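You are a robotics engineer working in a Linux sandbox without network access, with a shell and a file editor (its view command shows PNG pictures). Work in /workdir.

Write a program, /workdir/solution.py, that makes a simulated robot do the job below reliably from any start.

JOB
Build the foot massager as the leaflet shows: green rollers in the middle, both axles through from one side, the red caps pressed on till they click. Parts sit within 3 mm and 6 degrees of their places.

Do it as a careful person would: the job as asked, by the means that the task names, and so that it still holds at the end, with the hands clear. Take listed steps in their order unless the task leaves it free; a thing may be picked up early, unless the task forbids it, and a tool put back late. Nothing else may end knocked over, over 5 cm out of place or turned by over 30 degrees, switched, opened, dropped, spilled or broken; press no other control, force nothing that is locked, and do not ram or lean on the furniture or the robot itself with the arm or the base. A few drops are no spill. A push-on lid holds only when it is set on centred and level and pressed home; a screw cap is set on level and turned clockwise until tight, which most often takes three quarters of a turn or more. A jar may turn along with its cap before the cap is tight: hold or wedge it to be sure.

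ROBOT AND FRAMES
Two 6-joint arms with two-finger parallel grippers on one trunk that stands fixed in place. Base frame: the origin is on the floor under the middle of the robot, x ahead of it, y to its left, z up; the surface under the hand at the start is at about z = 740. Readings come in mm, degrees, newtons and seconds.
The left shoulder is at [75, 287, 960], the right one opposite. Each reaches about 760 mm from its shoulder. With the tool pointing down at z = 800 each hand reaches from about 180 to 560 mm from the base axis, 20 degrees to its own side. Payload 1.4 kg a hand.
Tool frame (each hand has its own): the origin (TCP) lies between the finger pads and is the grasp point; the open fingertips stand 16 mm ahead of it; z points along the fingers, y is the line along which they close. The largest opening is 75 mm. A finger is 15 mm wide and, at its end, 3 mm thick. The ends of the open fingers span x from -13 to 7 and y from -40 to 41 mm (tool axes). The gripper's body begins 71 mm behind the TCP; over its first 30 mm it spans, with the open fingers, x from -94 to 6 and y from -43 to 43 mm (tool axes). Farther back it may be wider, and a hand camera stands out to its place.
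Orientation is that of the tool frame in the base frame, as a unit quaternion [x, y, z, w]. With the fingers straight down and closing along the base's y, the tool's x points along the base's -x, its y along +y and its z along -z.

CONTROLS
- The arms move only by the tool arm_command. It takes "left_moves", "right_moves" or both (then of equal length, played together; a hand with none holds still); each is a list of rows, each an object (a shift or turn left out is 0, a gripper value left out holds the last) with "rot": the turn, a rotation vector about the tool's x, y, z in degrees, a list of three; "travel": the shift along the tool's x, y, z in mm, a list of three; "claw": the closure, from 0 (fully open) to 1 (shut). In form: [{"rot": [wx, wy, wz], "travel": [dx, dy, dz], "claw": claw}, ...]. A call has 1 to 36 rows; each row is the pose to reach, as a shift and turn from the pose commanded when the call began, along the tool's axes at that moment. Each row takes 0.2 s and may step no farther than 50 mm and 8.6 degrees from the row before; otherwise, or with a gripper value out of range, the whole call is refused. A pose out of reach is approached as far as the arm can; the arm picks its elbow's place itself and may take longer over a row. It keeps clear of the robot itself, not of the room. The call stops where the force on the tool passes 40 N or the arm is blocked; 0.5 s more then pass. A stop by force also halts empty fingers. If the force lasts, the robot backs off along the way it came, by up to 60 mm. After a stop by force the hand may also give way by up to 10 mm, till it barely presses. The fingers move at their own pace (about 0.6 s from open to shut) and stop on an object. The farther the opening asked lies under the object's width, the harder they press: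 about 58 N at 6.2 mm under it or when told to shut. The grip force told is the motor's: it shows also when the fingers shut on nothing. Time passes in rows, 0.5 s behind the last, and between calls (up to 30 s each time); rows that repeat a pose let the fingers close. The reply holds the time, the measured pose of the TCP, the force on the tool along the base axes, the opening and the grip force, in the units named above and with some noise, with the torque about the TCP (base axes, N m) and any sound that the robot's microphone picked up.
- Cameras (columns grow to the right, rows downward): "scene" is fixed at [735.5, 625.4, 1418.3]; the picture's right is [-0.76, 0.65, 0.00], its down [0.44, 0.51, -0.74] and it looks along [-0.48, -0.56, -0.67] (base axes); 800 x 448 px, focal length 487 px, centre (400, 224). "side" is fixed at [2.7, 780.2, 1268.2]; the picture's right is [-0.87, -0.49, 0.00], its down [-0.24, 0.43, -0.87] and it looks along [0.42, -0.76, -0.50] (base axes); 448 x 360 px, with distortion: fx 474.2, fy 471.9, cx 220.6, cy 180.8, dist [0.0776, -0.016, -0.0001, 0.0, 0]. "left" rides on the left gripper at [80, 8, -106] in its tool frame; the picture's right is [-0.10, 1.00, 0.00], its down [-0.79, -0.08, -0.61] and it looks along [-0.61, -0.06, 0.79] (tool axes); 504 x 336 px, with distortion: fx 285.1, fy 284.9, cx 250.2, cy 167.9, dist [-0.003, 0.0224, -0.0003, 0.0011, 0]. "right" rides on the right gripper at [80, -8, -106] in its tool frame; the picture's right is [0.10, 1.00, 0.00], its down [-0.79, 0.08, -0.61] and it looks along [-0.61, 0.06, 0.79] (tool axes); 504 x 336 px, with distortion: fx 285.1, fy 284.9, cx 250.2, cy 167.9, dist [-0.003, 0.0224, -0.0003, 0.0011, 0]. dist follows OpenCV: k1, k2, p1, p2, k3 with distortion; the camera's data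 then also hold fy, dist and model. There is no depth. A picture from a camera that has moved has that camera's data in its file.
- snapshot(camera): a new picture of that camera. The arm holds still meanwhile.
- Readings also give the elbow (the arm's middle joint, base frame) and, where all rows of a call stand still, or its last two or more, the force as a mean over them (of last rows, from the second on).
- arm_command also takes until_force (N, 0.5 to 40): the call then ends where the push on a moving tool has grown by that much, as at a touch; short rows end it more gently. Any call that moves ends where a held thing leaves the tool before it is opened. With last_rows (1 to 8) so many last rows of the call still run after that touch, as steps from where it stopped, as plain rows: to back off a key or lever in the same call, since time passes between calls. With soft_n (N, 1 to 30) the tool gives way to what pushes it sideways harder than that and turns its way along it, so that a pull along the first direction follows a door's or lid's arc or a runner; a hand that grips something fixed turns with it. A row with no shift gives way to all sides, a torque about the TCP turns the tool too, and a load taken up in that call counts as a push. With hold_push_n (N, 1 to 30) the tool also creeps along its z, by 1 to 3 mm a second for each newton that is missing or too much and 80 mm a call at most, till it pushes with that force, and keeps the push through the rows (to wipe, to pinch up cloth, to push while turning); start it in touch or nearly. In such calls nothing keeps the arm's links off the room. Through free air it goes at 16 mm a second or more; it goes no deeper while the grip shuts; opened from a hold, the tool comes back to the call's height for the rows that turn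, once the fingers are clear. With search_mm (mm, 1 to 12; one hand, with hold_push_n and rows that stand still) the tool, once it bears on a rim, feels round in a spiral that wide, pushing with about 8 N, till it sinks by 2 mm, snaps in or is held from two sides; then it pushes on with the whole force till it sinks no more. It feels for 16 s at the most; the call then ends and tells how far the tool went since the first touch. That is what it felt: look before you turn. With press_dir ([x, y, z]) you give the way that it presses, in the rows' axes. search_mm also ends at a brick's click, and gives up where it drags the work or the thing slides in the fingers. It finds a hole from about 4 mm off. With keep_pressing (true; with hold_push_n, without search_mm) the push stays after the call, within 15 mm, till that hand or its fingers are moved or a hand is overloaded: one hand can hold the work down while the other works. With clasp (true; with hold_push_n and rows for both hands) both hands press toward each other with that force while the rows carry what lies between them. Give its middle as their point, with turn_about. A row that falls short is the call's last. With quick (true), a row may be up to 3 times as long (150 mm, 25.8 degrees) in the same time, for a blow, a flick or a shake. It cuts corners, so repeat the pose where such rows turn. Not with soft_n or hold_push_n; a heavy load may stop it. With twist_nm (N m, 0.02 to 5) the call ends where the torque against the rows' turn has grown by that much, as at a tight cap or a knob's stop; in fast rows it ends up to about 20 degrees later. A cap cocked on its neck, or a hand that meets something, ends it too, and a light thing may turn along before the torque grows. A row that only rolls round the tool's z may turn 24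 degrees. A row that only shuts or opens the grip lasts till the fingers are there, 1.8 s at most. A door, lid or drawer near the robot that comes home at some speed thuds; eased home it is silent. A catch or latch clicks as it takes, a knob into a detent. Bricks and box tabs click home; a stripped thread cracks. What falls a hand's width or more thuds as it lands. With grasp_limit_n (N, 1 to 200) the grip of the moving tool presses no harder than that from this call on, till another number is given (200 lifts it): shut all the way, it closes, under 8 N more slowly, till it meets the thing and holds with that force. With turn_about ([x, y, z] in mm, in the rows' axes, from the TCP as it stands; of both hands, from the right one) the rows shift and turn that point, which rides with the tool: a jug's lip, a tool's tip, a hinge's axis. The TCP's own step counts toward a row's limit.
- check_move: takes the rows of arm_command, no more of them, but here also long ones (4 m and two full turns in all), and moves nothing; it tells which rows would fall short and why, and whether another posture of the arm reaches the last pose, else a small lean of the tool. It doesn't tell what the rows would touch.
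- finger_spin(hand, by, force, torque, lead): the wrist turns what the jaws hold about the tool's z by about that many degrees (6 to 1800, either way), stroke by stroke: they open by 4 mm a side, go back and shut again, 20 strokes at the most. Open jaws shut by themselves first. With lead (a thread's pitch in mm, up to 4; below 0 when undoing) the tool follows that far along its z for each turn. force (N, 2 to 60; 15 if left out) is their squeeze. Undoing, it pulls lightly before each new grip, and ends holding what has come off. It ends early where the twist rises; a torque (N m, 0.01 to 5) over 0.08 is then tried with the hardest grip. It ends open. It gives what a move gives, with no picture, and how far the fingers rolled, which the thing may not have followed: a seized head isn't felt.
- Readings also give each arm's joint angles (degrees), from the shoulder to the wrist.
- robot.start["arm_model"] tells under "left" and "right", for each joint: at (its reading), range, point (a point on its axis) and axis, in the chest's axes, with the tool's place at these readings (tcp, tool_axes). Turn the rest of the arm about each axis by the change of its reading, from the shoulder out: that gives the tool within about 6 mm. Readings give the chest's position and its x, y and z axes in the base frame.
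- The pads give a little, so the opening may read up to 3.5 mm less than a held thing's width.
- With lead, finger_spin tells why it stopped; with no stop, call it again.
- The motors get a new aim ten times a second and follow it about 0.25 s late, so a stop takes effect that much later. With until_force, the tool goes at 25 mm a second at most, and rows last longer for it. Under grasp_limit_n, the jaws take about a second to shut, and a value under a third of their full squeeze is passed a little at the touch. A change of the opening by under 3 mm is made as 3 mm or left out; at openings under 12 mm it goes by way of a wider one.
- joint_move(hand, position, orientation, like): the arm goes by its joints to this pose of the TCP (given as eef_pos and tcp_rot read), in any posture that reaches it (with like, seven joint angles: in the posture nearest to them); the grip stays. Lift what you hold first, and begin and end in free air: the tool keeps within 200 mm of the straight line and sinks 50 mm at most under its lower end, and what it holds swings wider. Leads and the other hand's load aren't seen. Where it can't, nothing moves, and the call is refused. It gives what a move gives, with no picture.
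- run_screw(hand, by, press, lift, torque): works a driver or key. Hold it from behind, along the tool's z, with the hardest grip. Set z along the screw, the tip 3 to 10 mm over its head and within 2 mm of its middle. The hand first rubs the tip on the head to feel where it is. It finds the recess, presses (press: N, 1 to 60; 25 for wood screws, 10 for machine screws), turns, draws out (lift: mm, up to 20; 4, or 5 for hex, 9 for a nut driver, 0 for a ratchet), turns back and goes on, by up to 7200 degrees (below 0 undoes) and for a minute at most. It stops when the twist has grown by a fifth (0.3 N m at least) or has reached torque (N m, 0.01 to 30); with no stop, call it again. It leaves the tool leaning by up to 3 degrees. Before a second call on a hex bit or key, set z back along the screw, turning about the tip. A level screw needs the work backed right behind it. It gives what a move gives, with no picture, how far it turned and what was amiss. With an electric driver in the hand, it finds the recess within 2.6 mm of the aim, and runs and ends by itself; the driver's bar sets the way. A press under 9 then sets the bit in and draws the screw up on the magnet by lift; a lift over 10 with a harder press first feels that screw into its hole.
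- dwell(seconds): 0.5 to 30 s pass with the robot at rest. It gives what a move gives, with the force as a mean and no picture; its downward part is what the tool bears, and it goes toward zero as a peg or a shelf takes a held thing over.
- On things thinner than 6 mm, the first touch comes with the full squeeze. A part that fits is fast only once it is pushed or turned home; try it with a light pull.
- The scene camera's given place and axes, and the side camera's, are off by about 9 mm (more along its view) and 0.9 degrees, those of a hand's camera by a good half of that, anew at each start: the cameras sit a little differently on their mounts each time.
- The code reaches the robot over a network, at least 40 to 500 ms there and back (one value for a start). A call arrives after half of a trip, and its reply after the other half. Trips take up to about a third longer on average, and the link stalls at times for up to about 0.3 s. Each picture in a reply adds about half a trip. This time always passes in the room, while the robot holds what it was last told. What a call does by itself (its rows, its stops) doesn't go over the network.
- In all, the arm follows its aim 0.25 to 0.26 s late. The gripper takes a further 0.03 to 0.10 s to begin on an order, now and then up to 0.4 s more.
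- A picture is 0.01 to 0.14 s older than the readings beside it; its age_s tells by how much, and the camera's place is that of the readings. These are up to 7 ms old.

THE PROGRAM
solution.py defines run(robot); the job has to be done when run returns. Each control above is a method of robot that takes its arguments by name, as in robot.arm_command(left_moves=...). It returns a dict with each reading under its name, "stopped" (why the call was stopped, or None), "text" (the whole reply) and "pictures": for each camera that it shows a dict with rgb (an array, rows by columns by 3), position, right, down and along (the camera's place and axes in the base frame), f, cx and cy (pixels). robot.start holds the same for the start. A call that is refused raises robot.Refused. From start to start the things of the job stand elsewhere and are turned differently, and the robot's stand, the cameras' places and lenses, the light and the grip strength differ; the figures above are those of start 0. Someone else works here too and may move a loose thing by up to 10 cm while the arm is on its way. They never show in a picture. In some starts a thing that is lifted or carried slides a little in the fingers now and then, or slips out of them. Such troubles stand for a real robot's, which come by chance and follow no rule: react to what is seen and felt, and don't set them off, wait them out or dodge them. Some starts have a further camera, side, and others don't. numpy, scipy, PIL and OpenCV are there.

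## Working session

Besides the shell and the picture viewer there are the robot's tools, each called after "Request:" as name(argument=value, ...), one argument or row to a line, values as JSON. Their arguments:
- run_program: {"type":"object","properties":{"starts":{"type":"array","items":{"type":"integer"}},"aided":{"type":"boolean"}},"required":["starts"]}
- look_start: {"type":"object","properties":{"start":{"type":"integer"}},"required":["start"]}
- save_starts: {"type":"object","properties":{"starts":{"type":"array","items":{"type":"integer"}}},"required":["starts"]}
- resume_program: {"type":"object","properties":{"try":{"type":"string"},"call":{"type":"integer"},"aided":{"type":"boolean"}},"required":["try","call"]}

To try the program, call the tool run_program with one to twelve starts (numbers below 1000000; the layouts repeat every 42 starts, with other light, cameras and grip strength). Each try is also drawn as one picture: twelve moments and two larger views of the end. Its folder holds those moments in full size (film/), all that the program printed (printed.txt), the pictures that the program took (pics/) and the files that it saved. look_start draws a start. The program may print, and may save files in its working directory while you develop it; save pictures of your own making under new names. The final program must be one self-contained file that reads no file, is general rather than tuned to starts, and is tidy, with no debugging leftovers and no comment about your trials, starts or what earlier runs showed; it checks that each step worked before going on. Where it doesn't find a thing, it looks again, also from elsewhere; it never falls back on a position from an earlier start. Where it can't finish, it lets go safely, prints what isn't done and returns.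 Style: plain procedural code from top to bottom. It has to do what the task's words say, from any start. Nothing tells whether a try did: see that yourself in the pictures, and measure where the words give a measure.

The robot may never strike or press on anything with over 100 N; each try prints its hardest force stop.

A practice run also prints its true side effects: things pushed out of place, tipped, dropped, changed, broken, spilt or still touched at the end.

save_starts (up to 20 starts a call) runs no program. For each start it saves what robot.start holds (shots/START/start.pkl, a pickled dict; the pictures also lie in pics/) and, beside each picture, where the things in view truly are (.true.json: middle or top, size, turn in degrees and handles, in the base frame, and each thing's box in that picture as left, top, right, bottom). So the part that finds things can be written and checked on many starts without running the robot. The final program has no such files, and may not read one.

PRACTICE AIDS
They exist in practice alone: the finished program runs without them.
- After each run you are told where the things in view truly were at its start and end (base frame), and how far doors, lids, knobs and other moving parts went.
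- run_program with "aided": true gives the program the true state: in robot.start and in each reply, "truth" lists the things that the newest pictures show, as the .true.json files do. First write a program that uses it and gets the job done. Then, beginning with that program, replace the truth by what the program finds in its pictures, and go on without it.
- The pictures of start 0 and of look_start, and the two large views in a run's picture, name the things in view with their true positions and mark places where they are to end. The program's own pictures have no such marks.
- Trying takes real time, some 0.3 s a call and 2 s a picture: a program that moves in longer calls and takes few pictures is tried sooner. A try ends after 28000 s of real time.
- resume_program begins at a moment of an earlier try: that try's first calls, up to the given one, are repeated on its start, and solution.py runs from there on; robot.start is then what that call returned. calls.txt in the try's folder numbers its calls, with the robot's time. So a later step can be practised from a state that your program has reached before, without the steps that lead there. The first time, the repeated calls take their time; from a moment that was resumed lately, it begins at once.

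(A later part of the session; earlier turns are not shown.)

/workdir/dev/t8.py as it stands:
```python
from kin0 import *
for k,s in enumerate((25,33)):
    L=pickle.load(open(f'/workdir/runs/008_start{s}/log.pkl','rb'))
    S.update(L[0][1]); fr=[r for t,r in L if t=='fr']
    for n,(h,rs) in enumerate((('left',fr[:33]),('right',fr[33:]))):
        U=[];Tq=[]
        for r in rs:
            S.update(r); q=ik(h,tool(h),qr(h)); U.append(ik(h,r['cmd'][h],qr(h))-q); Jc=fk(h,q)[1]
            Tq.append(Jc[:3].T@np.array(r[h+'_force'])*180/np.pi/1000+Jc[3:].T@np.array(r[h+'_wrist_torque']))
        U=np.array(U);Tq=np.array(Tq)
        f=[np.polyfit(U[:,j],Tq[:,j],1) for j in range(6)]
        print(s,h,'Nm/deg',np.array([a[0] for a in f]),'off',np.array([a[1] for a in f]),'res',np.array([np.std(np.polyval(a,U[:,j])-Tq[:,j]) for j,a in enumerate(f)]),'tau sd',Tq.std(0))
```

```bash
cd /workdir && cat src/j_steps.py
```

```text
# ---------------------------------------------------------------- the rollers

def see_rollers():
    """Measure the seated rollers along their axis. Those that have left their cradles count as loose again."""
    views = {side: see_frame("right", yaw_of(world["frame"]) + 90, 55 * side) for side in (-1, 1)}
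    dump("seated2", list(views.values()))  #D
    rollers, strays = seated(ROLLERS), []
    for part in rollers:
        part["seat"][0, 3] = np.clip(part["seat"][0, 3], -ROLLER_LENGTH, ROLLER_LENGTH)
    for part in rollers:
        near = [view for side, view in views.items() if side != -part["side"]]
        others = things(part)[1:]
        found = fit_part(near, place_of(part), part["kind"], [4, 2, 0.5, 0.01, 0.5, 3], others)
        offset = to_step(inv(place_of(part)) @ found["place"])
        share = max(coloured(view, found["place"], SHAPES[part["kind"]], others + [(world["frame"], CHEEKS)])
                    for view in near)
        if (found["sure"] or share > 0.5) and abs(offset[1]) < 3.5 and abs(offset[5]) < 8:
            part["seat"] = part["seat"] @ shift(x=offset[0])
        elif not seated(["axle"], np.sign(part["seat"][1, 3])):
            strays.append(part)
        say("   seated", part["kind"], part["seat"][:2, 3], found["agree"], found["share"], offset, "STRAY" if strays and strays[-1] is part else "")  #D
    for side, view in views.items(): show(view, things()[:1] + [(place_of(p), SHAPES[p["kind"]]) for p in world["parts"] if "seat" in p], f"seated{side}")  #D
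    for part in strays:
        forget(part)
    for kind in {part["kind"] for part in strays}:
        search(kind, "right", world["frame"][:3, 3])


def over_frame(hand, spot):
    """Bring the hand to a pose that depends on the frame's place, and see that the frame is there."""
    confirmed = False
    for _ in range(4):
        travel(hand, spot())
        view = snap(hand)
        if not take_in_frame(view) and not confirmed:
            confirmed = bool(see_frame(hand))
        elif miss(hand, spot()) < 12:
            return view
    raise Mishap("the frame isn't where it was")


def lay_roller(kind, row, side):
    """Lower a roller into its cradle. An outer one comes down clear of its cheek and is then pushed up to it."""
    hand = WORKER[kind]
    fetch(kind)
    held = arms[hand]["held"]
    others = {part["side"]: part["seat"][0, 3] for part in seated(ROLLERS, row)}
    if not side:
        x = (others[1] + others[-1]) / 2
    else:
        x = side * max(OUTER_SEAT - 5, (OUTER_SEAT + ROLLER_LENGTH + side * others.get(0, -20 * side)) / 2)
    lean = lean_at(hand, [shift(z=z) @ seat(kind, row, x) for z in (50, 5)], inv(held["grip"]), ROLLER_GAP, things())

    def spot(dx=0, z=50):
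        return world["frame"] @ shift(z=z) @ seat(kind, row, x + dx) @ turn(x=lean) @ inv(held["grip"])

    if not sight_held(hand, [over_frame(hand, spot)]):
        sight_from_other(hand, (x, row * ROW, 60), 280, [(60, 40)])
    touched_frame()
    for dx in (0, 2.5, -2.5, 5, -5) if 0 in others or not side else (0, -3 * side, -6 * side):
        settle(hand, spot(dx, 49), 0.8, focus(loose=tool(hand)[2, :3]))
        if creep(hand, spot(dx, 4), 7, 3) or miss(hand, spot(dx, 4)) < 7:
            break
        check_hold(hand)
        move(hand, spot(dx, 49), touching=True)
    else:
        put_down(hand)
        for each in ROLLERS:
            search(each, hand, world["frame"][:3, 3])
        raise Mishap("the roller meets something on its way down")
    if side:
        dx = side * (OUTER_SEAT + 3) - x
        creep(hand, spot(dx, 0), 6)
    settle(hand, spot(dx, -0.5), 1.2, tries=2)
    check_hold(hand)
    say("laid", lean, dx, apply(inv(world["frame"]), held_place(hand)[:3, 3]))  #D
    release(hand, ROLLER_GAP, spot()[:3, :3] @ held["grip"][:3, 2] * 45)
    world["parts"].append(dict(kind=kind, side=side, seat=seat(kind, row, side * OUTER_SEAT)))


def shift_roller(part, distance):
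    """Slide a seated roller along the frame's x."""
    hand, hold = "right", shift(z=4) @ HOLD[part["kind"]]
    lean = lean_at(hand, [shift(x, 0, z) @ part["seat"] for x, z in ((0, 45), (0, 2), (distance / 2, 2))],
                   hold, ROLLER_GAP, things(part))

    def spot(z=45):
        return world["frame"] @ part["seat"] @ turn(x=lean) @ shift(z=z) @ hold

    set_gap(hand, ROLLER_GAP)
    over_frame(hand, spot)
    settle(hand, spot(), 1.0, focus(loose=tool(hand)[2, :3]))
    touched_frame()
    if creep(hand, spot(0), 12):
        settle(hand, spot(0), 1.0, tries=4)
        if shut(hand, 2 * ROLLER_RADIUS):
            goal = shift(*world["frame"][:3, 0] * distance) @ tool(hand)
            creep(hand, goal, 5)
            settle(hand, goal, 0.7, tries=3)
            say("shifted", part["kind"], distance, to_step(inv(world["frame"]) @ tool(hand) @ inv(goal) @ world["frame"]))  #D
            part["seat"] = shift(x=distance) @ part["seat"]
        elif not seated(["axle"], np.sign(part["seat"][1, 3])):
            forget(part)
    release(hand, ROLLER_GAP, (spot() - spot(0))[:3, 3])
    if all(other is not part for other in world["parts"]):
        search(part["kind"], hand, middle_of(part))


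def fill_row(row):
    """Lay the rollers that a row lacks: first the brown ones at the cheeks, then the green one between them."""
    for _ in range(10):
        held = arms["right"]["held"]
        if not held and seated(ROLLERS):
            see_rollers()
        there = {part["side"]: part for part in seated(ROLLERS, row)}
        lacking = [side for side in (-1, 1, 0) if side not in there]
        astray = [part for side, part in there.items() if side and side * part["seat"][0, 3] < PITCH]
        if not lacking:
            return
        if lacking == [0] and astray and not held:
            shift_roller(astray[0], astray[0]["side"] * (OUTER_SEAT + 2) - astray[0]["seat"][0, 3])
        else:
            lay_roller("brown" if lacking[0] else "green", row, lacking[0])
        say("TRUTH", truth_local())  #D
    raise Mishap("the rollers don't stay in their cradles")


def space_rollers():
    """Spread the rollers evenly, which their axles have dragged to one side."""
    for tolerance in (1.2, 1.2, 1.4, 1.7, 2.0):
        see_rollers()
        jobs = [(part, part["side"] * PITCH - np.clip(part["seat"][0, 3], -OUTER_SEAT, OUTER_SEAT))
                for part in seated(ROLLERS)]
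        jobs = [(part, way) for part, way in jobs if (way * part["side"] or abs(way)) > tolerance]
        if not jobs:
            return
        for part, distance in sorted(jobs, key=lambda job: -job[0]["side"] * np.sign(job[1])):
            shift_roller(part, distance)
        say("TRUTH", truth_local())  #D
    raise Mishap("the rollers don't stay evenly spaced")


# ---------------------------------------------------------------- the axles

AXLE_STAGES = (-157, -140, -100, -58, -18, 2)     # each ends just past a place where the tip may catch
GLINT = 1.5                                       # by which the bright steel is seen too high
ENTRY_OFFSETS = ((0, 0), (0, 2), (0, -2), (2, 1), (-2, 1), (0, 4), (0, -4), (3, -2), (-3, -2))
TIP_OFFSETS = ((0, 0), (0, -2), (0, 2), (2, 0), (-2, 0), (0, -4), (3, -2), (-3, -2))


def watch_frame(before):
    """Follow the frame with the right camera, which stands still. Gives the new fit."""
    seen = fit_frame(snap("right"), before["place"])
    if not seen["score"]:
        raise Mishap("the frame isn't where it was")
    moved = to_step(inv(before["place"]) @ seen["place"])
    touched_frame(world["frame"] @ flat(*moved[:2], 0, moved[5]))
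    return seen


def bring_axle(row):
    """Bring an axle to the frame and see how it hangs in the fingers. Gives the lean for pushing it into a row."""
    hand = "left"
    fetch("axle")
    held = arms[hand]["held"]
    near = seat("axle", -1, -AXLE_TRAVEL)       # here the table is behind the steel, and not the white leaflet
    lean = lean_at(hand, [near], inv(held["grip"]))
    travel(hand, raised(hand, world["frame"] @ near @ turn(x=lean) @ inv(held["grip"])))
    sight_from_other(hand, (-80, 0, 45), 310, [(115, 45)])
    places = [world["frame"] @ seat("axle", row, x) for x in (-AXLE_TRAVEL, 5)]
    if best_lean(hand, places, inv(held["grip"])) is None and best_lean(hand, places, HOLD["axle"]) is not None:
        lay_aside(hand)
        raise Mishap("the axle has swivelled too far in the fingers")
    return lean_at(hand, [inv(world["frame"]) @ place for place in places], inv(held["grip"]))


def push_axle(row):
    """Push an axle through a row. Where its tip catches, draw it back a little and aim it beside the last try.

    An axle that butts against the first cheek soon swivels in the fingers, and is then sighted anew.
    """
    hand, lean = "left", bring_axle(row)
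    held = arms[hand]["held"]

    def spot(x, y=0, z=0):
        """The axle at x from home, with its tip set off by y and z: once well inside, by a tilt about the hole."""
        depth = SHAFT_LENGTH + x - 7
        aside = turn(0, -z / depth / RAD, y / depth / RAD) if depth > 40 else shift(0, y, z)
        axle = seat("axle", row, 7) @ aside @ shift(x - 7, 0, GLINT)
        return world["frame"] @ axle @ turn(x=lean) @ inv(held["grip"])

    weights = focus(apply(held["grip"], [(0, 0, 0), (SHAFT_LENGTH, 0, 0)]), held["grip"][:3, 0])
    travel(hand, spot(-AXLE_TRAVEL))
    settle(hand, spot(8 - AXLE_TRAVEL), 1.2, weights)
    sight_from_other(hand, (-80, 0, 30), 310, [(105, 45), (140, 10)])
    spare = line(hand, arms[hand]["q"], spot(5), 70)
    view = look("right", apply(world["frame"], (0, 0, 25)), yaw_of(world["frame"]) + 160, 30, 320, 28, spare)
    seen = fit_frame(view, world["frame"]) if view else dict(score=0)
    if not seen["score"] or gap_between(seen["place"], world["frame"])[0] > 6:
        raise Mishap("the frame isn't where it was")
    settle(hand, spot(10 - AXLE_TRAVEL), 1.0, weights)
    touched_frame()
    for x in AXLE_STAGES:
        for offset in TIP_OFFSETS if x > AXLE_STAGES[0] else ENTRY_OFFSETS[:3 + 2 * world["misses"]]:
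            if any(offset):
                creep(hand, spot(x - 26), 12, 8, weights)
                settle(hand, spot(x - 24, *offset), 1.0, weights, 4)
            if creep(hand, spot(x, *offset), 8, 4, weights):
                settle(hand, spot(x, *offset), 2, weights, 3)
            seen = watch_frame(seen)
            short = (spot(x, *offset) - tool(hand))[:3, 3] @ world["frame"][:3, 0]
            say("axle in", x, offset, short < 4.5, 0, to_step(inv(spot(x) @ held["grip"]) @ held_place(hand)), truth_local("steel"))  #D
            check_hold(hand)
            if x > 0 or short < 4.5:
                break
        else:
            world["misses"] += 1
            raise Mishap("the axle has caught on its way")
    release(hand, OPENING["axle"], spot(0)[:3, :3] @ held["grip"][:3, :3] @ (-8, 0, 30))
    world["parts"].append(dict(kind="axle", seat=seat("axle", row)))


# ---------------------------------------------------------------- the caps

CAP_OFFSETS = ((0, 0), (0, -2), (0, 2), (2, 0), (-2, 0))
CAP_PLAY = 5    # how far from its depth a cap may seem that is on the tip of its axle
FLEX = 0.05     # the share by which the joints give way further than they read


def strain(hand, point, way):
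    """Degrees by which the joints give way for each newton of a push through a point.

    A command far ahead of its hand counts as a block, so the push is aimed as far downward as
    keeps that lead short.
    """
    arm = arms[hand]
    _, axes, points = chain(hand, arm["q"] + arm["zero"], arm["base"])
    effect = jacobian(axes, points, point)[:3]
    for down in np.arange(0, 0.65, 0.1):
        give = (way - (0, 0, down)) @ effect / RAD / 1000 / STIFFNESS
        if norm(effect @ give) < 4.2:
            break
    say("strain", hand, down, give * 30)  #D
    return give


def clicked():
    """Whether the cap was heard to snap on, and not to pop off since."""
    return world["sounds"][-1:] in (["snap"], ["click"])


def squeeze(point, way, span):
    """Press the hands together along a line, harder and harder, until something clicks.

    The joints are commanded as much further as they give way, so that the hands keep their poses.
    Gives how much closer than span they have come.
    """
    poses = {hand: tool(hand) for hand in HANDS}
    give = {hand: strain(hand, point, SIDE[hand] * way) for hand in HANDS}
    extra = {hand: np.zeros(6) for hand in HANDS}
    bent = {hand: arms[hand]["q"] for hand in HANDS}
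    distance, closed = (poses["right"] - poses["left"])[:3, 3] @ way - span, 0
    for force in range(4, 48, 2):
        aims = {}
        for hand, share in zip(HANDS, (0.35, -0.65)):
            q = line(hand, bent[hand], shift(*way * closed * share) @ poses[hand], 50)[-1]
            extra[hand] = np.clip(extra[hand] + 0.3 * (q - bent[hand]), -3, 3)
            aims[hand] = [q + arms[hand]["droop"] + extra[hand] + (1 + FLEX) * force * give[hand]]
        lead = max(abs(aims[hand][0] - arms[hand]["q"])[0] for hand in HANDS)
        if lead > 9.7 or force > 12 and abs(closed - distance - 1) > CAP_PLAY:
            break
        done = command(aims, hold=1)
        bent = {hand: arms[hand]["q"] - done * FLEX * force * give[hand] for hand in HANDS}
        closed = sum(SIDE[hand] * (tool(hand, bent[hand]) - poses[hand])[:3, 3] @ way for hand in HANDS)
        say("squeeze", force, done, *[to_step(inv(world["frame"]) @ tool(h, bent[h]) @ inv(poses[h]) @ shift(*point) @ pose(world["frame"][:3, :3])) - np.r_[apply(inv(world["frame"]), point), 0, 0, 0] for h in HANDS], closed - distance, world["frame"][:3, :3].T @ world["robot"].last["left_force"], world["frame"][:3, :3].T @ world["robot"].last["right_force"], np.array([(arms[h]["aim"] - arms[h]["q"])[0] for h in HANDS]))  #D
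        if DEBUG_SQUEEZE: snap("right"); say("      ", truth_local("axle"))  #D
        if not done or clicked():
            break
    command({hand: list(np.linspace(arm["aim"], bent[hand] + arm["droop"], 13)[1:]) for hand, arm in arms.items()}, 1)
    say("eased", *[to_step(inv(world["frame"]) @ tool(h) @ inv(poses[h]) @ shift(*point) @ pose(world["frame"][:3, :3])) - np.r_[apply(inv(world["frame"]), point), 0, 0, 0] for h in HANDS], world["robot"].last["left_force"], world["robot"].last["right_force"])  #D
    return closed - distance


def stands_out(view, part):
    """How far a seated axle or cap is seen from its place, along its own x, or None if it isn't seen."""
    fits = [fit_part([view], place_of(part) @ shift(x), part["kind"], [4, 0.5, 0.5, 0.01, 0.1, 0.1], things(part))
            for x in (0, -5, -10, -15)]
    found = max(fits, key=lambda each: each["agree"] * each["share"] ** 2)
    say("   home", part["kind"], [(f["agree"], round(f["share"], 2), round(to_step(inv(place_of(part)) @ f["place"])[0], 1)) for f in fits], to_step(inv(place_of(part)) @ found["place"]))  #D
    show(view, [(world["frame"], FRAME), (found["place"], SHAPES[part["kind"]])], "home", gripper_of(view) + things(part))  #D
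    return to_step(inv(place_of(part)) @ found["place"])[0] if found["sure"] else None


def take_end(part):
    """Take a seated axle by its head, or a cap on its tip. Gives how far that stands from home."""
    kind = part["kind"]
    hand, hold = WORKER[kind], BACKING if kind == "axle" else HOLD[kind]
    lean = lean_at(hand, [part["seat"] @ shift(x) for x in (-25, 0)], hold, OPENING[kind], things()[:1])

    def spot(x=-25, z=45):
        return place_of(part) @ turn(x=lean) @ shift(x, 0, z) @ hold

    arms[hand]["claw"] = 1 - OPENING[kind] / 75
    out = min(stands_out(over_frame(hand, spot), part) or 0, 0)
    move(hand, spot(out - 4, 24))
    settle(hand, spot(out - 4, 24), 1.5)
    touched_frame()
    if creep(hand, spot(out, 0), 9):
        settle(hand, spot(out, 0), 1.2, tries=4)
    if not shut(hand, 2 * KNOB):
        if kind == "cap":
            forget(part)
        raise Mishap("the fingers missed the " + kind + " part at the frame")
    return -out


def offer_cap(row):
    """Slip a cap over the tip of an axle, whose head the left hand takes. Gives how far it is from home."""
    hand = "right"
    fetch("cap")
    held = arms[hand]["held"]
    aside = shift(0, *CAP_OFFSETS[world["misses"] % len(CAP_OFFSETS)])
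    lean = lean_at(hand, [seat("cap", row, x) for x in (35, 0)], HOLD["cap"])

    def spot(x=30, z=32):
        return world["frame"] @ aside @ shift(z=z) @ seat("cap", row, x) @ turn(x=lean) @ inv(held["grip"])

    over_frame(hand, spot)
    sight_from_other(hand, (70, 15 * row, 45), 260, [(50, 40), (-15, 40)])
    say("TRUTH", truth_local("axle"), "thought", apply(inv(world["frame"]), held_place(hand)[:3, 3]))  #D
    out = take_end(*seated(["axle"], row))
    backing = tool("left")
    check_hold(hand)
    weights = focus(apply(held["grip"], [(0, 0, 0), (40, 0, 0)]), held["grip"][:3, 0])
    move(hand, spot(26, 0))
    settle(hand, spot(22, 0), 0.8, weights)
    for x in (17, 13, 9, 5):
        if not creep(hand, spot(x, 0), 5, 2, weights):
            break
    check_hold(hand)
    return out + (tool(hand) - spot(0, 0) + backing - tool("left"))[:3, 3] @ world["frame"][:3, 0]


def press_cap(row):
    """Press a cap on the tip of an axle, whose head the left hand holds against it.

    A cap that doesn't click is drawn off and offered again. As it may have slid in the fingers, it
    is now and then left on the tip instead, and taken afresh.
    """
    if seated(["cap"], row):
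        distance = sum(take_end(part) for part in seated(["cap", "axle"], row)[::-1])
    else:
        distance = offer_cap(row)
    cap, way = dict(kind="cap", seat=seat("cap", row)), world["frame"][:3, 0]
    span = (tool("right") - tool("left"))[:3, 3] @ way - distance
    world["sounds"] = []
    touched_frame()
    for _ in range(2):
        depth = squeeze(middle_of(cap), way, span) - 1
        if clicked() or abs(depth) > CAP_PLAY:
            break
    world["misses"] += not clicked()
    if arms["right"]["held"]:
        if not clicked() and (depth < -CAP_PLAY or world["misses"] % 2):
            raise Mishap("the cap hasn't gone on the axle")
        check_hold("right")
        world["parts"].append(cap)
    set_gap("right", OPENING["cap"])
    for hand in HANDS:
        release(hand, OPENING["cap"], -50 * tool(hand)[:3, 2])
    if not clicked():
        raise Mishap("the cap hasn't clicked")
```

```bash
cd /workdir && cat src/h_frame.py; cat /tmp/t8.py; cat /tmp/v6.py; grep -n "identify" -r src dev/*.py | grep -v "^src/g_parts" | head
```

```text
# ---------------------------------------------------------------- grips and the place of work

# The tool's pose on a level part. The axle is held with the camera on the side of its tip, and the
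# cap high up, above the slats of its cradle.
HOLD = {"brown": shift(-5, 0, 5) @ downward(0, 20), "green": shift(-5, 0, 5) @ downward(0, 20),
        "cap": shift(-10, 0, 11.5) @ downward(0, 35), "axle": shift(-12, 0, 7) @ downward(180, -15)}
BACKING = shift(-21, 0, 6) @ downward(0, 35)     # on the head of a seated axle
WORKER = {"brown": "right", "green": "right", "cap": "right", "axle": "left"}
LEANS = (0, 8, -8, 16, -16, 24, -24, 32, -32)
AMPLE_ROOM = 9                                   # degrees from a joint's stop
ROWS = (1, -1)
ROLLERS = ("brown", "green")
PITCH = 40.7                                     # from one roller to the next
OUTER_SEAT = CHEEK_IN - ROLLER_LENGTH / 2        # of a roller that touches its cheek
AXLE_TRAVEL = SHAFT_LENGTH + 18
FOOTPRINT = np.array([(x, y, 0) for x in np.linspace(-76, 76, 9) for y in np.linspace(-70, 70, 9)])
CORRIDOR = np.array([(x, y, 0) for x in np.arange(-280, -76, 12) for y in np.linspace(-53, 53, 9)])
ENDS = np.array([(x, y, 0) for x in (-100, -88, 88, 100) for y in np.linspace(-53, 53, 9)])
LONGEST_LEVER = 395                              # at which a shoulder can still press a cap on


def seat(kind, row, x=0.0):
    """A part's place in the frame, whose x is the way that the axles go in. x shifts the part along it."""
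    if kind == "axle":
        return shift(x - CHEEK_OUT, row * ROW, BORE)
    if kind == "cap":
        return shift(x + CHEEK_OUT + CAP_LENGTH / 2, row * ROW, BORE + 0.5) @ turn(z=180)
    return shift(x, row * ROW, BORE - 1) @ turn(z=180)


def room_for(hand, tools, gap, bodies=()):
    """Degrees that the joints have to spare at these poses, or 0 if the hand would touch something."""
    room = 90.0
    for each in tools:
        q = joints_for(hand, each)
        if q is None:
            return 0.0
        room = min(room, joint_room(hand, q))
    points = np.vstack([apply(each, hand_points(gap)) for each in tools])
    return room if aloft(points, TABLE_Z) and clearance(points, bodies) > 0 else 0.0


def lean_merit(hand, places, hold, gap, bodies, lean):
    """How well the hand can hold a part at these places, rolled by lean about its axis, or 0 if not at all.

    The hand has to get there from above the first of them.
    """
    above = shift(z=max(0, CLEAR_HEIGHT + 6 + ROLLER_RADIUS - places[0][2, 3])) @ places[0]
    above, *tools = (place @ turn(x=lean) @ hold for place in (above, *places))
    room = room_for(hand, tools, gap, bodies)
    if room > 3:
        room = min(room, 2 * room_for(hand, [raised(hand, above)], gap) - 4)
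    return min(room, AMPLE_ROOM) + 0.3 * (40 - abs(lean)) if room > 3 else 0


def best_lean(hand, places, hold, gap=45, bodies=()):
    """The roll about a part's axis, as slight as leaves the joints some room, for holding it there, or None."""
    best, most = None, 0
    for lean in LEANS:
        if most >= AMPLE_ROOM + 0.3 * (40 - abs(lean)):
            break
        merit = lean_merit(hand, places, hold, gap, bodies, lean)
        if merit > most:
            best, most = lean, merit
    return best


def lean_at(hand, seats, hold, gap=45, bodies=()):
    """The lean for working at these places in the frame. A finger may graze the bodies if it has to."""
    places = [world["frame"] @ each for each in seats]
    for avoided in (bodies, ()):
        lean = best_lean(hand, places, hold, gap, avoided)
        if lean is not None:
            return lean
    raise Mishap("the " + hand + " hand has no room at the frame")


def threaded():
    return len(seated(["axle"])) == len(ROWS)


def within_reach(frame, spare):
    """Whether the hands can fit every part with the frame standing there, with some lean to spare."""
    jobs = [("left", "axle", HOLD["axle"], -AXLE_TRAVEL - 10, 10, 32),
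            ("right", "brown", HOLD["brown"], OUTER_SEAT, -OUTER_SEAT, 16),
            ("right", "cap", HOLD["cap"], 40, -10, 24), ("left", "axle", BACKING, -25, 10, 32)]
    for (hand, kind, hold, first, last, most), row in itertools.product(jobs[threaded():], ROWS):
        lean = best_lean(hand, [frame @ seat(kind, row, x) for x in (first, last)], hold)
        if lean is None or abs(lean) > most - spare:
            return False
    return True


def obstacles():
    """A map of the distance to the tray, the rack, the leaflet and the loose parts."""
    layer = np.minimum(world["stock"], world["leaflet"] - 10)
    for part in loose():
        shaft = [(apply(part["place"], (x, 0, 0)), 4) for x in range(0, 171, 8) if part["kind"] == "axle"]
        for point, radius in [(middle_of(part), 1.2 * RADIUS[part["kind"]] + part.get("berth", 0))] + shaft:
            layer = np.minimum(layer, norm(GRID - point[:2], axis=2) - radius)
    return layer


def leverage(frames):
    """The longest lever that a push along an axle has about a shoulder, for each place of the frame."""
    return ROW + np.max([abs(((frames[:, :2, 3] - arms[hand]["points"][0, :2]) * frames[:, :2, 1]).sum(1))
                         for hand in HANDS], 0)


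def work_cost(frames):
    """How unsuitable places of the frame are: far from the shoulders, askew, cramped, or far to draw it to."""
    layer = obstacles()
    rim = on_map(world["room"], apply_each(frames, 0.8 * FOOTPRINT)).min(1)
    room, ends = (on_map(layer, apply_each(frames, points), 99).min(1)
                  for points in (FOOTPRINT, ENDS if threaded() else CORRIDOR))
    cost = (wrap(np.arctan2(frames[:, 1, 0], frames[:, 0, 0]) / RAD + 95) / 20) ** 2
    cost += threaded() * (np.maximum(leverage(frames) - LONGEST_LEVER + 40, 0) / 20) ** 2
    cost += bool(seated()) * (norm(frames[:, :2, 3] - world["frame"][:2, 3], axis=1) / 80) ** 2
    for hand, xs in (("left", (-100, -100 if threaded() else -270)), ("right", (-20, 100))):
        grips = apply_each(frames, np.array([(x, row * ROW, 0) for x in xs for row in ROWS]))
        cost += (np.maximum(norm(grips[..., :2] - arms[hand]["points"][0, :2], axis=2).max(1) - 380, 0) / 70) ** 2
    cost += sum((np.maximum(ample - have, 0) / 15) ** 2 for ample, have in ((50, rim), (35, room), (28, ends)))
    return np.where((rim > 5) & (room > 6) & (ends > 4), cost, np.inf)


def choose_work_place():
    frames = np.array([on_table(x, y, yaw) for x in range(280, 620, 10) for y in range(-120, 240, 10)
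                       for yaw in range(-130, -69, 5)])
    cost = work_cost(frames)
    best = np.argsort(cost)[:min(300, np.isfinite(cost).sum())]
    for _, spare, i in sorted((cost[i] - spare / 2, spare, i) for i in best for spare in (8, 0)):
        if within_reach(frames[i], spare):
            say("work place", frames[i][:2, 3], yaw_of(frames[i]), cost[i], cost.min(), spare)  #D
            return frames[i]
    raise Mishap("there is no place to work within reach of both hands")


# ---------------------------------------------------------------- moving the frame

CHEEK_HOLDS = [shift(side * (CHEEK_IN + CHEEK_OUT) / 2, 0, 40) @ downward(heading, pitch)
               for side in (1, -1) for heading in (90, -90) for pitch in (0, 15, 30, -15)]
CHEEK_GAP = 44
HALTS = ((1, 1), (1, 0.5), (0.5, 0.5), (1, 0), (0.5, 0))      # shares of the way and of the turn


def carry_plan(goal):
    """A hand, its hold on a cheek and the frame's places on the way to the goal, or to a halt before it.

    A frame with parts in it is taken by the top of the cheek, and drawn over the table.
    """
    start, room, loaded = world["frame"], obstacles(), bool(seated())
    spin = wrap(yaw_of(goal) - yaw_of(start), 360 if loaded else 180)
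    spins = [spin] if loaded else [spin, spin - 180 * np.sign(spin)]
    holds = [shift(z=17 * loaded) @ hold for hold in CHEEK_HOLDS]
    for (shifted, turned), whole, delay in itertools.product(HALTS, spins, (1, 3)):
        places = [flat(*(start[:3, 3] + (goal - start)[:3, 3] * shifted * share),
                       yaw_of(start) + whole * turned * share ** delay) for share in np.linspace(0, 1, 9)]
        footprints = np.array([apply(place, FOOTPRINT) for place in places])
        least = min(12, on_map(world["leaflet"], footprints[0]).min() - 3)
        if on_map(world["leaflet"], footprints).min() < least or on_map(room, footprints[-1]).min() < 6:
            continue
        if on_map(world["room"], apply(places[-1], 0.8 * FOOTPRINT)).min() < 5:
            continue
        lift = shift(z=0 if loaded else 14 if on_map(room, footprints[1:]).min() > 8 else 62)
        places = [start] + [lift @ place for place in places] + places[-1:]
        stops = [shift(z=45) @ start, *places, shift(z=45) @ places[-1]]
        options = [(room_for(hand, [place @ hold for place in stops], 45), hand, hold)
                   for hand in HANDS if not arms[hand]["held"] for hold in holds
                   if clearance(apply(start @ hold, hand_points(CHEEK_GAP)), things()[1:]) > 0]
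        options = [(min(15, spare) - 25 * hold[2, 2], hand, hold) for spare, hand, hold in options if spare]
        if options:
            say("carry", shifted, turned, whole, delay, lift[2, 3], max(options, key=lambda option: option[0])[:2], max(options, key=lambda option: option[0])[2][:3, 2])  #D
            return *max(options, key=lambda option: option[0])[1:], places
    raise Mishap("neither hand can move the frame")


def touched_frame(place=None):
    """The frame may have moved: the next pictures tell afresh where it stands."""
    add_stand(world["frame"] if place is None else place)


def see_frame(hand, heading=None, x=0):
    """Look at the frame, from further sides if need be, and over the whole table at last."""
    park(OTHER[hand])
    middle = apply(world["frame"], (x, 0, 25))
    heading = bearing(hand, middle) if heading is None else heading
    for swerve, tilt, distance in ((0, 25, 285), (40, 20, 380), (-40, 20, 380)):
        view = look(hand, middle, heading + swerve, tilt, distance, 23)
        if view and take_in_frame(view):
            return view
    if not find_frame(survey(hand) + survey(OTHER[hand])):
        raise Mishap("the frame is not to be seen")
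    raise Mishap("the frame has moved far")


def haul(hand, q):
    """Reach these joint angles against the table's friction, and then let up."""
    arm = arms[hand]
    for _ in range(4):
        if gap_between(tool(hand), tool(hand, q))[0] > 4:
            command({hand: list(np.linspace(arm["aim"], arm["aim"] + 0.7 * (q - arm["q"]), 4)[1:])}, 1)
    command({hand: list(np.linspace(arm["aim"], arm["q"] + arm["droop"], 4)[1:])}, 1)


def carry_frame(goal):
    hand, hold, places = carry_plan(goal)
    see_frame(hand, yaw_of(places[0] @ hold @ turn(y=180)))
    if not close(places[0], world["frame"], 15, 8):
        return
    grasp = world["frame"] @ hold
    travel(hand, shift(z=45) @ grasp)
    set_gap(hand, CHEEK_GAP)
    settle(hand, shift(z=45) @ grasp, 2)
    touched_frame()
    if creep(hand, grasp, 15) and shut(hand, CHEEK_OUT - CHEEK_IN):
        path = [arms[hand]["q"]]
        for place in places[1:-1]:
            path += line(hand, path[-1], place @ hold, 20)
        if not follow(hand, path[1:], touching=True):
            move(hand, pose(tool(hand)[:3, :3], np.r_[tool(hand)[:2, 3], grasp[2, 3]]), 4, touching=True)
        elif seated():
            haul(hand, path[-1])
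        else:
            move(hand, shift(z=-1.5) @ places[-1] @ hold, 3, touching=True)
        say("carried", arms[hand]["gap"], to_step(inv(places[-1] @ hold) @ tool(hand)))  #D
        touched_frame(tool(hand) @ inv(hold))
    release(hand, CHEEK_GAP, (0, 0, 45))
    see_frame(hand)


def face_frame():
    """Call that way the frame's x which leads to the robot's right."""
    if world["frame"][1, 0] > 0 and not seated():
        touched_frame(world["frame"] @ turn(z=180))


def place_frame():
    """Bring the frame to where both hands can work on it."""
    goal = choose_work_place()
    for tolerance in (1.5, 3, 5, 8, 12, 20):
        face_frame()
        now, best = work_cost(np.array([world["frame"], goal]))
        say("frame at", world["stands"][-1], "cost", now, best)  #D
        if close(world["frame"], goal, 6, 3) or now < best + tolerance and within_reach(world["frame"], 0):
            return
        carry_frame(goal)
    raise Mishap("the frame doesn't come to the place of work")


import sys; sys.path.insert(0,'/workdir/dev')
from lib import *
import lib
lib.say=lambda *a:None
seen=set()
for f in sorted(glob.glob('/workdir/runs/0[34][0-9]*/state_studied.pkl'))[::-1]:
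    s=f.split('/')[-2].split('start')[1]
    if s in seen: continue
    seen.add(s)
    world.clear(); restore(f); world['failures']=0
    old=world['parts']; world['parts']=[]; t=time.time()
    try:
        for k in SHAPES: register(world['views'],k)
    except KeyError as e: print(s,'old',e); continue
    new=world['parts']
    diff=[]
    for p in new:
        o=min((q for q in old if q['kind']==p['kind']),key=lambda q:norm(middle_of(q)-middle_of(p)),default=p)
        d=norm(middle_of(o)-middle_of(p))
        if d>1.5 or abs(p['place'][:3,0]@o['place'][:3,0])<0.99: diff.append((p['kind'],round(d,1),p['place'][:3,0],o['place'][:3,0]))
    print(s,len(old),len(new),round(time.time()-t,1),diff)
import sys; sys.path.insert(0,'/workdir/dev')
from lib import *
import lib
log=[]
lib.say=lambda *a:log.append(a)
seen=set()
for f in sorted(glob.glob('/workdir/runs/0[34][0-9]*/state_studied.pkl'))[::-1]:
    s=f.split('/')[-2].split('start')[1]
    if s in seen: continue
    seen.add(s)
    world.clear(); restore(f); world['failures']=0
    old=loose(['axle']); world['parts']=[p for p in world['parts'] if p['kind']!='axle']; log.clear()
    try: register(world['views'],'axle')
    except KeyError as e: print(s,'old',e); continue
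    new=loose(['axle'])
    diff=[round(min(norm(apply(q['place'],(168,0,0))-apply(p['place'],(168,0,0))) for q in old),1) for p in new] if old else '-'
    out=[]
    for a in log:
        if a[0]=='   shaft': out.append(f"{a[2]}v:{a[3]:.0f}")
        elif a[0]=='   identify': out[-1]+=f"({a[5]:.2f},{a[6]},L{a[9]:.2f})"
    print(s,len(old),len(new),[float(d) for d in diff] if old else '',' '.join(out))
dev/_all.py:1182:def identify(views, kind, spot):
dev/_all.py:1198:    say("   identify", kind, spot, len(views), best["agree"], best["share"], best["sure"], place[:3, 3], place[:3, 0] * 10)  #D
dev/_all.py:1216:        part = dict(kind=kind, place=identify(views, kind, spot) if new(spot) else None)
```

```bash
cd /workdir && grep -n "identify axle" runs/048_*/printed.txt runs/048_*/log* 2>/dev/null | cut -c1-200 | head -60; ls runs | tail -12; ls runs/048_start13* | head -30
```

```text
runs/048_start10/log.txt:49:[49 99s]    identify axle [400. 304. 758.] 4 291 0.96 3 [400.4 295.2 756. ] [ -0.1 -10.   -0.2]
runs/048_start10/log.txt:50:[49 99s]    identify axle [456. 304. 758.] 4 279 0.91 3 [455.9 295.3 755.1] [ -0.2 -10.    0. ]
runs/048_start10/log.txt:236:[266 505s]    identify axle [360.  84. 758.] 3 284 0.99 3 [359.8  74.3 746.8] [-3.5 -9.3 -0.4]
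runs/048_start10/log.txt:237:[266 505s]    identify axle [288. 232. 758.] 1 15 0.16 0 [296.5 226.8 758. ] [ 8.5 -5.2  0. ]
runs/048_start10/log.txt:238:[266 505s]    identify axle [288. 252. 758.] 1 13 0.14 0 [295.8 245.7 758. ] [ 7.8 -6.3  0. ]
runs/048_start10/log.txt:439:[496 884s]    identify axle [376. 112. 758.] 3 285 0.99 3 [375.2 102.4 746.9] [-3.4 -9.4 -0.4]
runs/048_start10/log.txt:440:[496 884s]    identify axle [288. 304. 758.] 1 8 0.07 0 [293.7 295.8 758. ] [ 5.7 -8.2  0. ]
runs/048_start10/log.txt:441:[496 884s]    identify axle [288. -68. 758.] 2 135 0.73 2 [311.4 -63.9 749. ] [ 3.7  9.3 -0.5]
runs/048_start10/log.txt:442:[496 884s]    identify axle [288.  24. 758.] 2 24 0.17 0 [292.1  14.9 758. ] [ 4.1 -9.1  0. ]
runs/048_start10/log.txt:461:[515 928s]    identify axle [380. 104. 758.] 2 227 0.95 2 [376.6 100.1 749.3] [-3.3 -9.4 -0.5]
runs/048_start10/log.txt:462:[515 928s]    identify axle [460. -72. 758.] 3 26 0.25 0 [455.7 -81.  758. ] [-4.3 -9.   0. ]
runs/048_start10/log.txt:463:[515 928s]    identify axle [452. -88. 758.] 3 28 0.23 0 [448.4 -97.3 758. ] [-3.6 -9.3  0. ]
runs/048_start11/log.txt:49:[49 96s]    identify axle [408. 308. 758.] 4 292 0.96 3 [404.9 301.  758.2] [  0.  -10.   -0.2]
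runs/048_start11/log.txt:50:[49 96s]    identify axle [460. 308. 758.] 4 331 0.95 3 [460.2 301.5 757.5] [  0.  -10.   -0.1]
runs/048_start11/log.txt:245:[276 517s]    identify axle [384. 108. 758.] 3 286 0.99 3 [380.   99.7 752.2] [-3.6 -9.3 -0.3]
runs/048_start11/log.txt:246:[276 517s]    identify axle [ 448. -152.  758.] 1 0 0.00 0 [ 452.1 -142.9  758. ] [4.1 9.1 0. ]
runs/048_start11/log.txt:447:[490 867s]    identify axle [384. 108. 758.] 3 288 0.98 3 [380.9 100.9 752.3] [-3.5 -9.4 -0.3]
runs/048_start11/log.txt:448:[490 867s]    identify axle [296. 192. 758.] 2 35 0.15 0 [305.7 189.7 758. ] [ 9.7 -2.3  0. ]
runs/048_start11/log.txt:449:[490 867s]    identify axle [ 452. -156.  758.] 1 19 0.24 0 [ 461.9 -157.   758. ] [ 9.9 -1.   0. ]
runs/048_start11/log.txt:450:[490 867s]    identify axle [432. -72. 758.] 3 12 0.92 1 [429.1 -81.9 757.7] [ -0.8 -10.   -0. ]
runs/048_start13/log.txt:45:[48 91s]    identify axle [452. 408. 758.] 3 289 0.94 3 [448.2 399.  757. ] [  0.1 -10.   -0.2]
runs/048_start13/log.txt:46:[48 91s]    identify axle [388. 404. 758.] 3 261 0.97 3 [393.9 398.7 755.3] [ -0.  -10.    0.1]
runs/048_start13/log.txt:47:[48 91s]    identify axle [284. 448. 758.] 1 4 0.04 0 [289.4 439.6 758. ] [ 5.4 -8.4  0. ]
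runs/048_start13/log.txt:248:[287 478s]    identify axle [380. 212. 758.] 3 276 0.98 3 [378.3 203.7 746.7] [-3.5 -9.4 -0.5]
runs/048_start13/log.txt:249:[287 478s]    identify axle [280. 364. 758.] 1 19 0.28 0 [289.9 365.  758. ] [9.9 1.  0. ]
runs/048_start13/log.txt:250:[287 478s]    identify axle [440. 404. 758.] 2 146 0.86 2 [447.3 400.1 754.8] [  0.2 -10.   -0.2]
runs/048_start13/log.txt:251:[287 478s]    identify axle [280. 432. 758.] 1 11 0.20 0 [289.1 427.9 758. ] [ 9.1 -4.1  0. ]
runs/048_start13/log.txt:252:[287 478s]    identify axle [328.  68. 758.] 2 150 0.74 2 [326.6  78.5 754.4] [ 3.8  9.2 -0.6]
runs/048_start13/log.txt:253:[287 478s]    identify axle [284. 388. 758.] 1 15 0.23 0 [294.  387.2 758. ] [10.  -0.8  0. ]
runs/048_start13/log.txt:269:[307 525s]    identify axle [380. 212. 758.] 3 285 0.98 3 [378.3 203.5 747.1] [-3.5 -9.4 -0.4]
runs/048_start13/log.txt:270:[307 525s]    identify axle [440. 404. 758.] 2 153 0.93 2 [446.9 399.1 755.9] [  0.2 -10.   -0.3]
runs/048_start13/log.txt:271:[307 525s]    identify axle [280. 380. 758.] 1 16 0.16 0 [290. 380. 758.] [10.  0.  0.]
runs/048_start13/log.txt:272:[307 525s]    identify axle [284. 264. 758.] 2 56 0.25 0 [294.  263.5 758. ] [10.  -0.5  0. ]
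runs/048_start13/log.txt:474:[552 874s]    identify axle [380. 212. 758.] 3 283 0.98 3 [377.9 202.3 747. ] [-3.5 -9.3 -0.4]
runs/048_start13/log.txt:475:[552 874s]    identify axle [280. 376. 758.] 1 11 0.16 0 [290. 376. 758.] [10.  0.  0.]
runs/048_start13/log.txt:476:[552 874s]    identify axle [284. 148. 758.] 2 23 0.21 0 [285.8 138.2 758. ] [ 1.8 -9.8  0. ]
runs/048_start13/log.txt:477:[552 874s]    identify axle [328.  68. 758.] 2 144 0.73 2 [327.1  74.  747.4] [ 3.7  9.3 -0.4]
runs/048_start13/log.txt:478:[552 874s]    identify axle [284. 292. 758.] 2 29 0.13 0 [293.7 289.4 758. ] [ 9.7 -2.6  0. ]
runs/048_start22/log.txt:46:[48 93s]    identify axle [408. 504. 758.] 1 130 0.97 1 [412.  495.8 760. ] [ -0.  -10.   -0.1]
runs/048_start22/log.txt:47:[48 93s]    identify axle [464. 504. 758.] 1 114 0.96 1 [467.2 496.  758.6] [  0.1 -10.   -0.3]
runs/048_start22/log.txt:228:[264 469s]    identify axle [492. 216. 758.] 3 282 0.97 3 [494.8 207.7 751.8] [ -0.1 -10.   -0.3]
runs/048_start22/log.txt:229:[264 469s]    identify axle [300. 108. 758.] 1 9 0.21 0 [303.8  98.8 758. ] [ 3.8 -9.2  0. ]
runs/048_start22/log.txt:230:[264 469s]    identify axle [300. 192. 758.] 1 26 0.39 0 [299.1 183.7 757.7] [ 1.7 -9.9 -0.1]
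runs/048_start22/log.txt:231:[264 469s]    identify axle [300. 212. 758.] 1 24 0.39 0 [301.6 202.1 758. ] [ 1.6 -9.9  0. ]
runs/048_start22/log.txt:232:[264 469s]    identify axle [300. 240. 758.] 2 18 0.12 0 [308.5 234.8 758. ] [ 8.5 -5.2  0. ]
runs/048_start22/log.txt:233:[264 469s]    identify axle [308. 124. 758.] 1 12 0.30 0 [310.3 114.3 758. ] [ 2.3 -9.7  0. ]
runs/048_start22/log.txt:234:[264 469s]    identify axle [416. -20. 758.] 1 16 0.16 0 [420.5 -11.1 758. ] [4.5 8.9 0. ]
runs/048_start22/log.txt:235:[264 469s]    identify axle [432. 352. 758.] 1 10 0.10 0 [435.8 361.2 758. ] [3.8 9.2 0. ]
runs/048_start22/log.txt:236:[264 469s]    identify axle [452. 352. 758.] 1 79 0.81 1 [466.7 368.7 759.1] [ 0.3 10.  -0.5]
runs/048_start22/log.txt:443:[490 806s]    identify axle [300. 204. 758.] 1 41 0.55 0 [306.2 195.  760.2] [10.   0.6 -0.6]
runs/048_start22/log.txt:444:[490 806s]    identify axle [300. 304. 758.] 1 11 0.09 0 [309.3 307.6 758. ] [9.3 3.6 0. ]
runs/048_start22/log.txt:445:[490 806s]    identify axle [300. 224. 758.] 1 17 0.40 0 [299.1 215.6 757.5] [ 1.7 -9.9  0. ]
runs/048_start22/log.txt:446:[490 806s]    identify axle [300. 284. 758.] 1 6 0.05 0 [308.8 288.8 758. ] [8.8 4.8 0. ]
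runs/048_start22/log.txt:447:[490 806s]    identify axle [300. 244. 758.] 1 9 0.11 0 [309.6 241.2 758. ] [ 9.6 -2.8  0. ]
runs/048_start22/log.txt:448:[490 806s]    identify axle [300. 264. 758.] 1 7 0.08 0 [309.1 259.9 758. ] [ 9.1 -4.1  0. ]
runs/048_start22/log.txt:449:[490 806s]    identify axle [300. 376. 758.] 2 49 0.20 0 [309.9 374.4 758. ] [ 9.9 -1.6  0. ]
runs/048_start22/log.txt:483:[528 889s]    identify axle [480. 232. 758.] 3 282 0.99 3 [480.7 224.8 751.5] [  0.1 -10.   -0.4]
runs/048_start22/log.txt:484:[528 889s]    identify axle [300. 120. 758.] 1 26 0.45 0 [303.6 112.  757.3] [  0.  -10.    0.1]
runs/048_start22/log.txt:485:[528 889s]    identify axle [300. 192. 758.] 1 22 0.22 0 [310. 192. 758.] [10.  0.  0.]
runs/048_start22/log.txt:486:[528 889s]    identify axle [300. 212. 758.] 1 7 0.19 0 [301.8 202.2 758. ] [ 1.8 -9.8  0. ]
047_start23
047_start35
047_start5
047_start94
048_start10
048_start11
048_start13
048_start22
048_start32
048_start34
048_start8
048_start9
calls.txt
d089_look.pkl
d100_held.pkl
d123_seated2.pkl
d128_look.pkl
d139_held.pkl
d157_seated2.pkl
d162_look.pkl
d179_held.pkl
d198_seated2.pkl
d222_seated2.pkl
d227_look.pkl
d237_held.pkl
d256_seated2.pkl
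d262_look.pkl
d273_held.pkl
d294_seated2.pkl
d300_look.pkl
d314_seated2.pkl
d320_look.pkl
d331_held.pkl
d344_held.pkl
d402_seated2.pkl
d407_look.pkl
d423_held.pkl
d444_seated2.pkl
d449_look.pkl
d460_held.pkl
d481_seated2.pkl
d486_look.pkl
```

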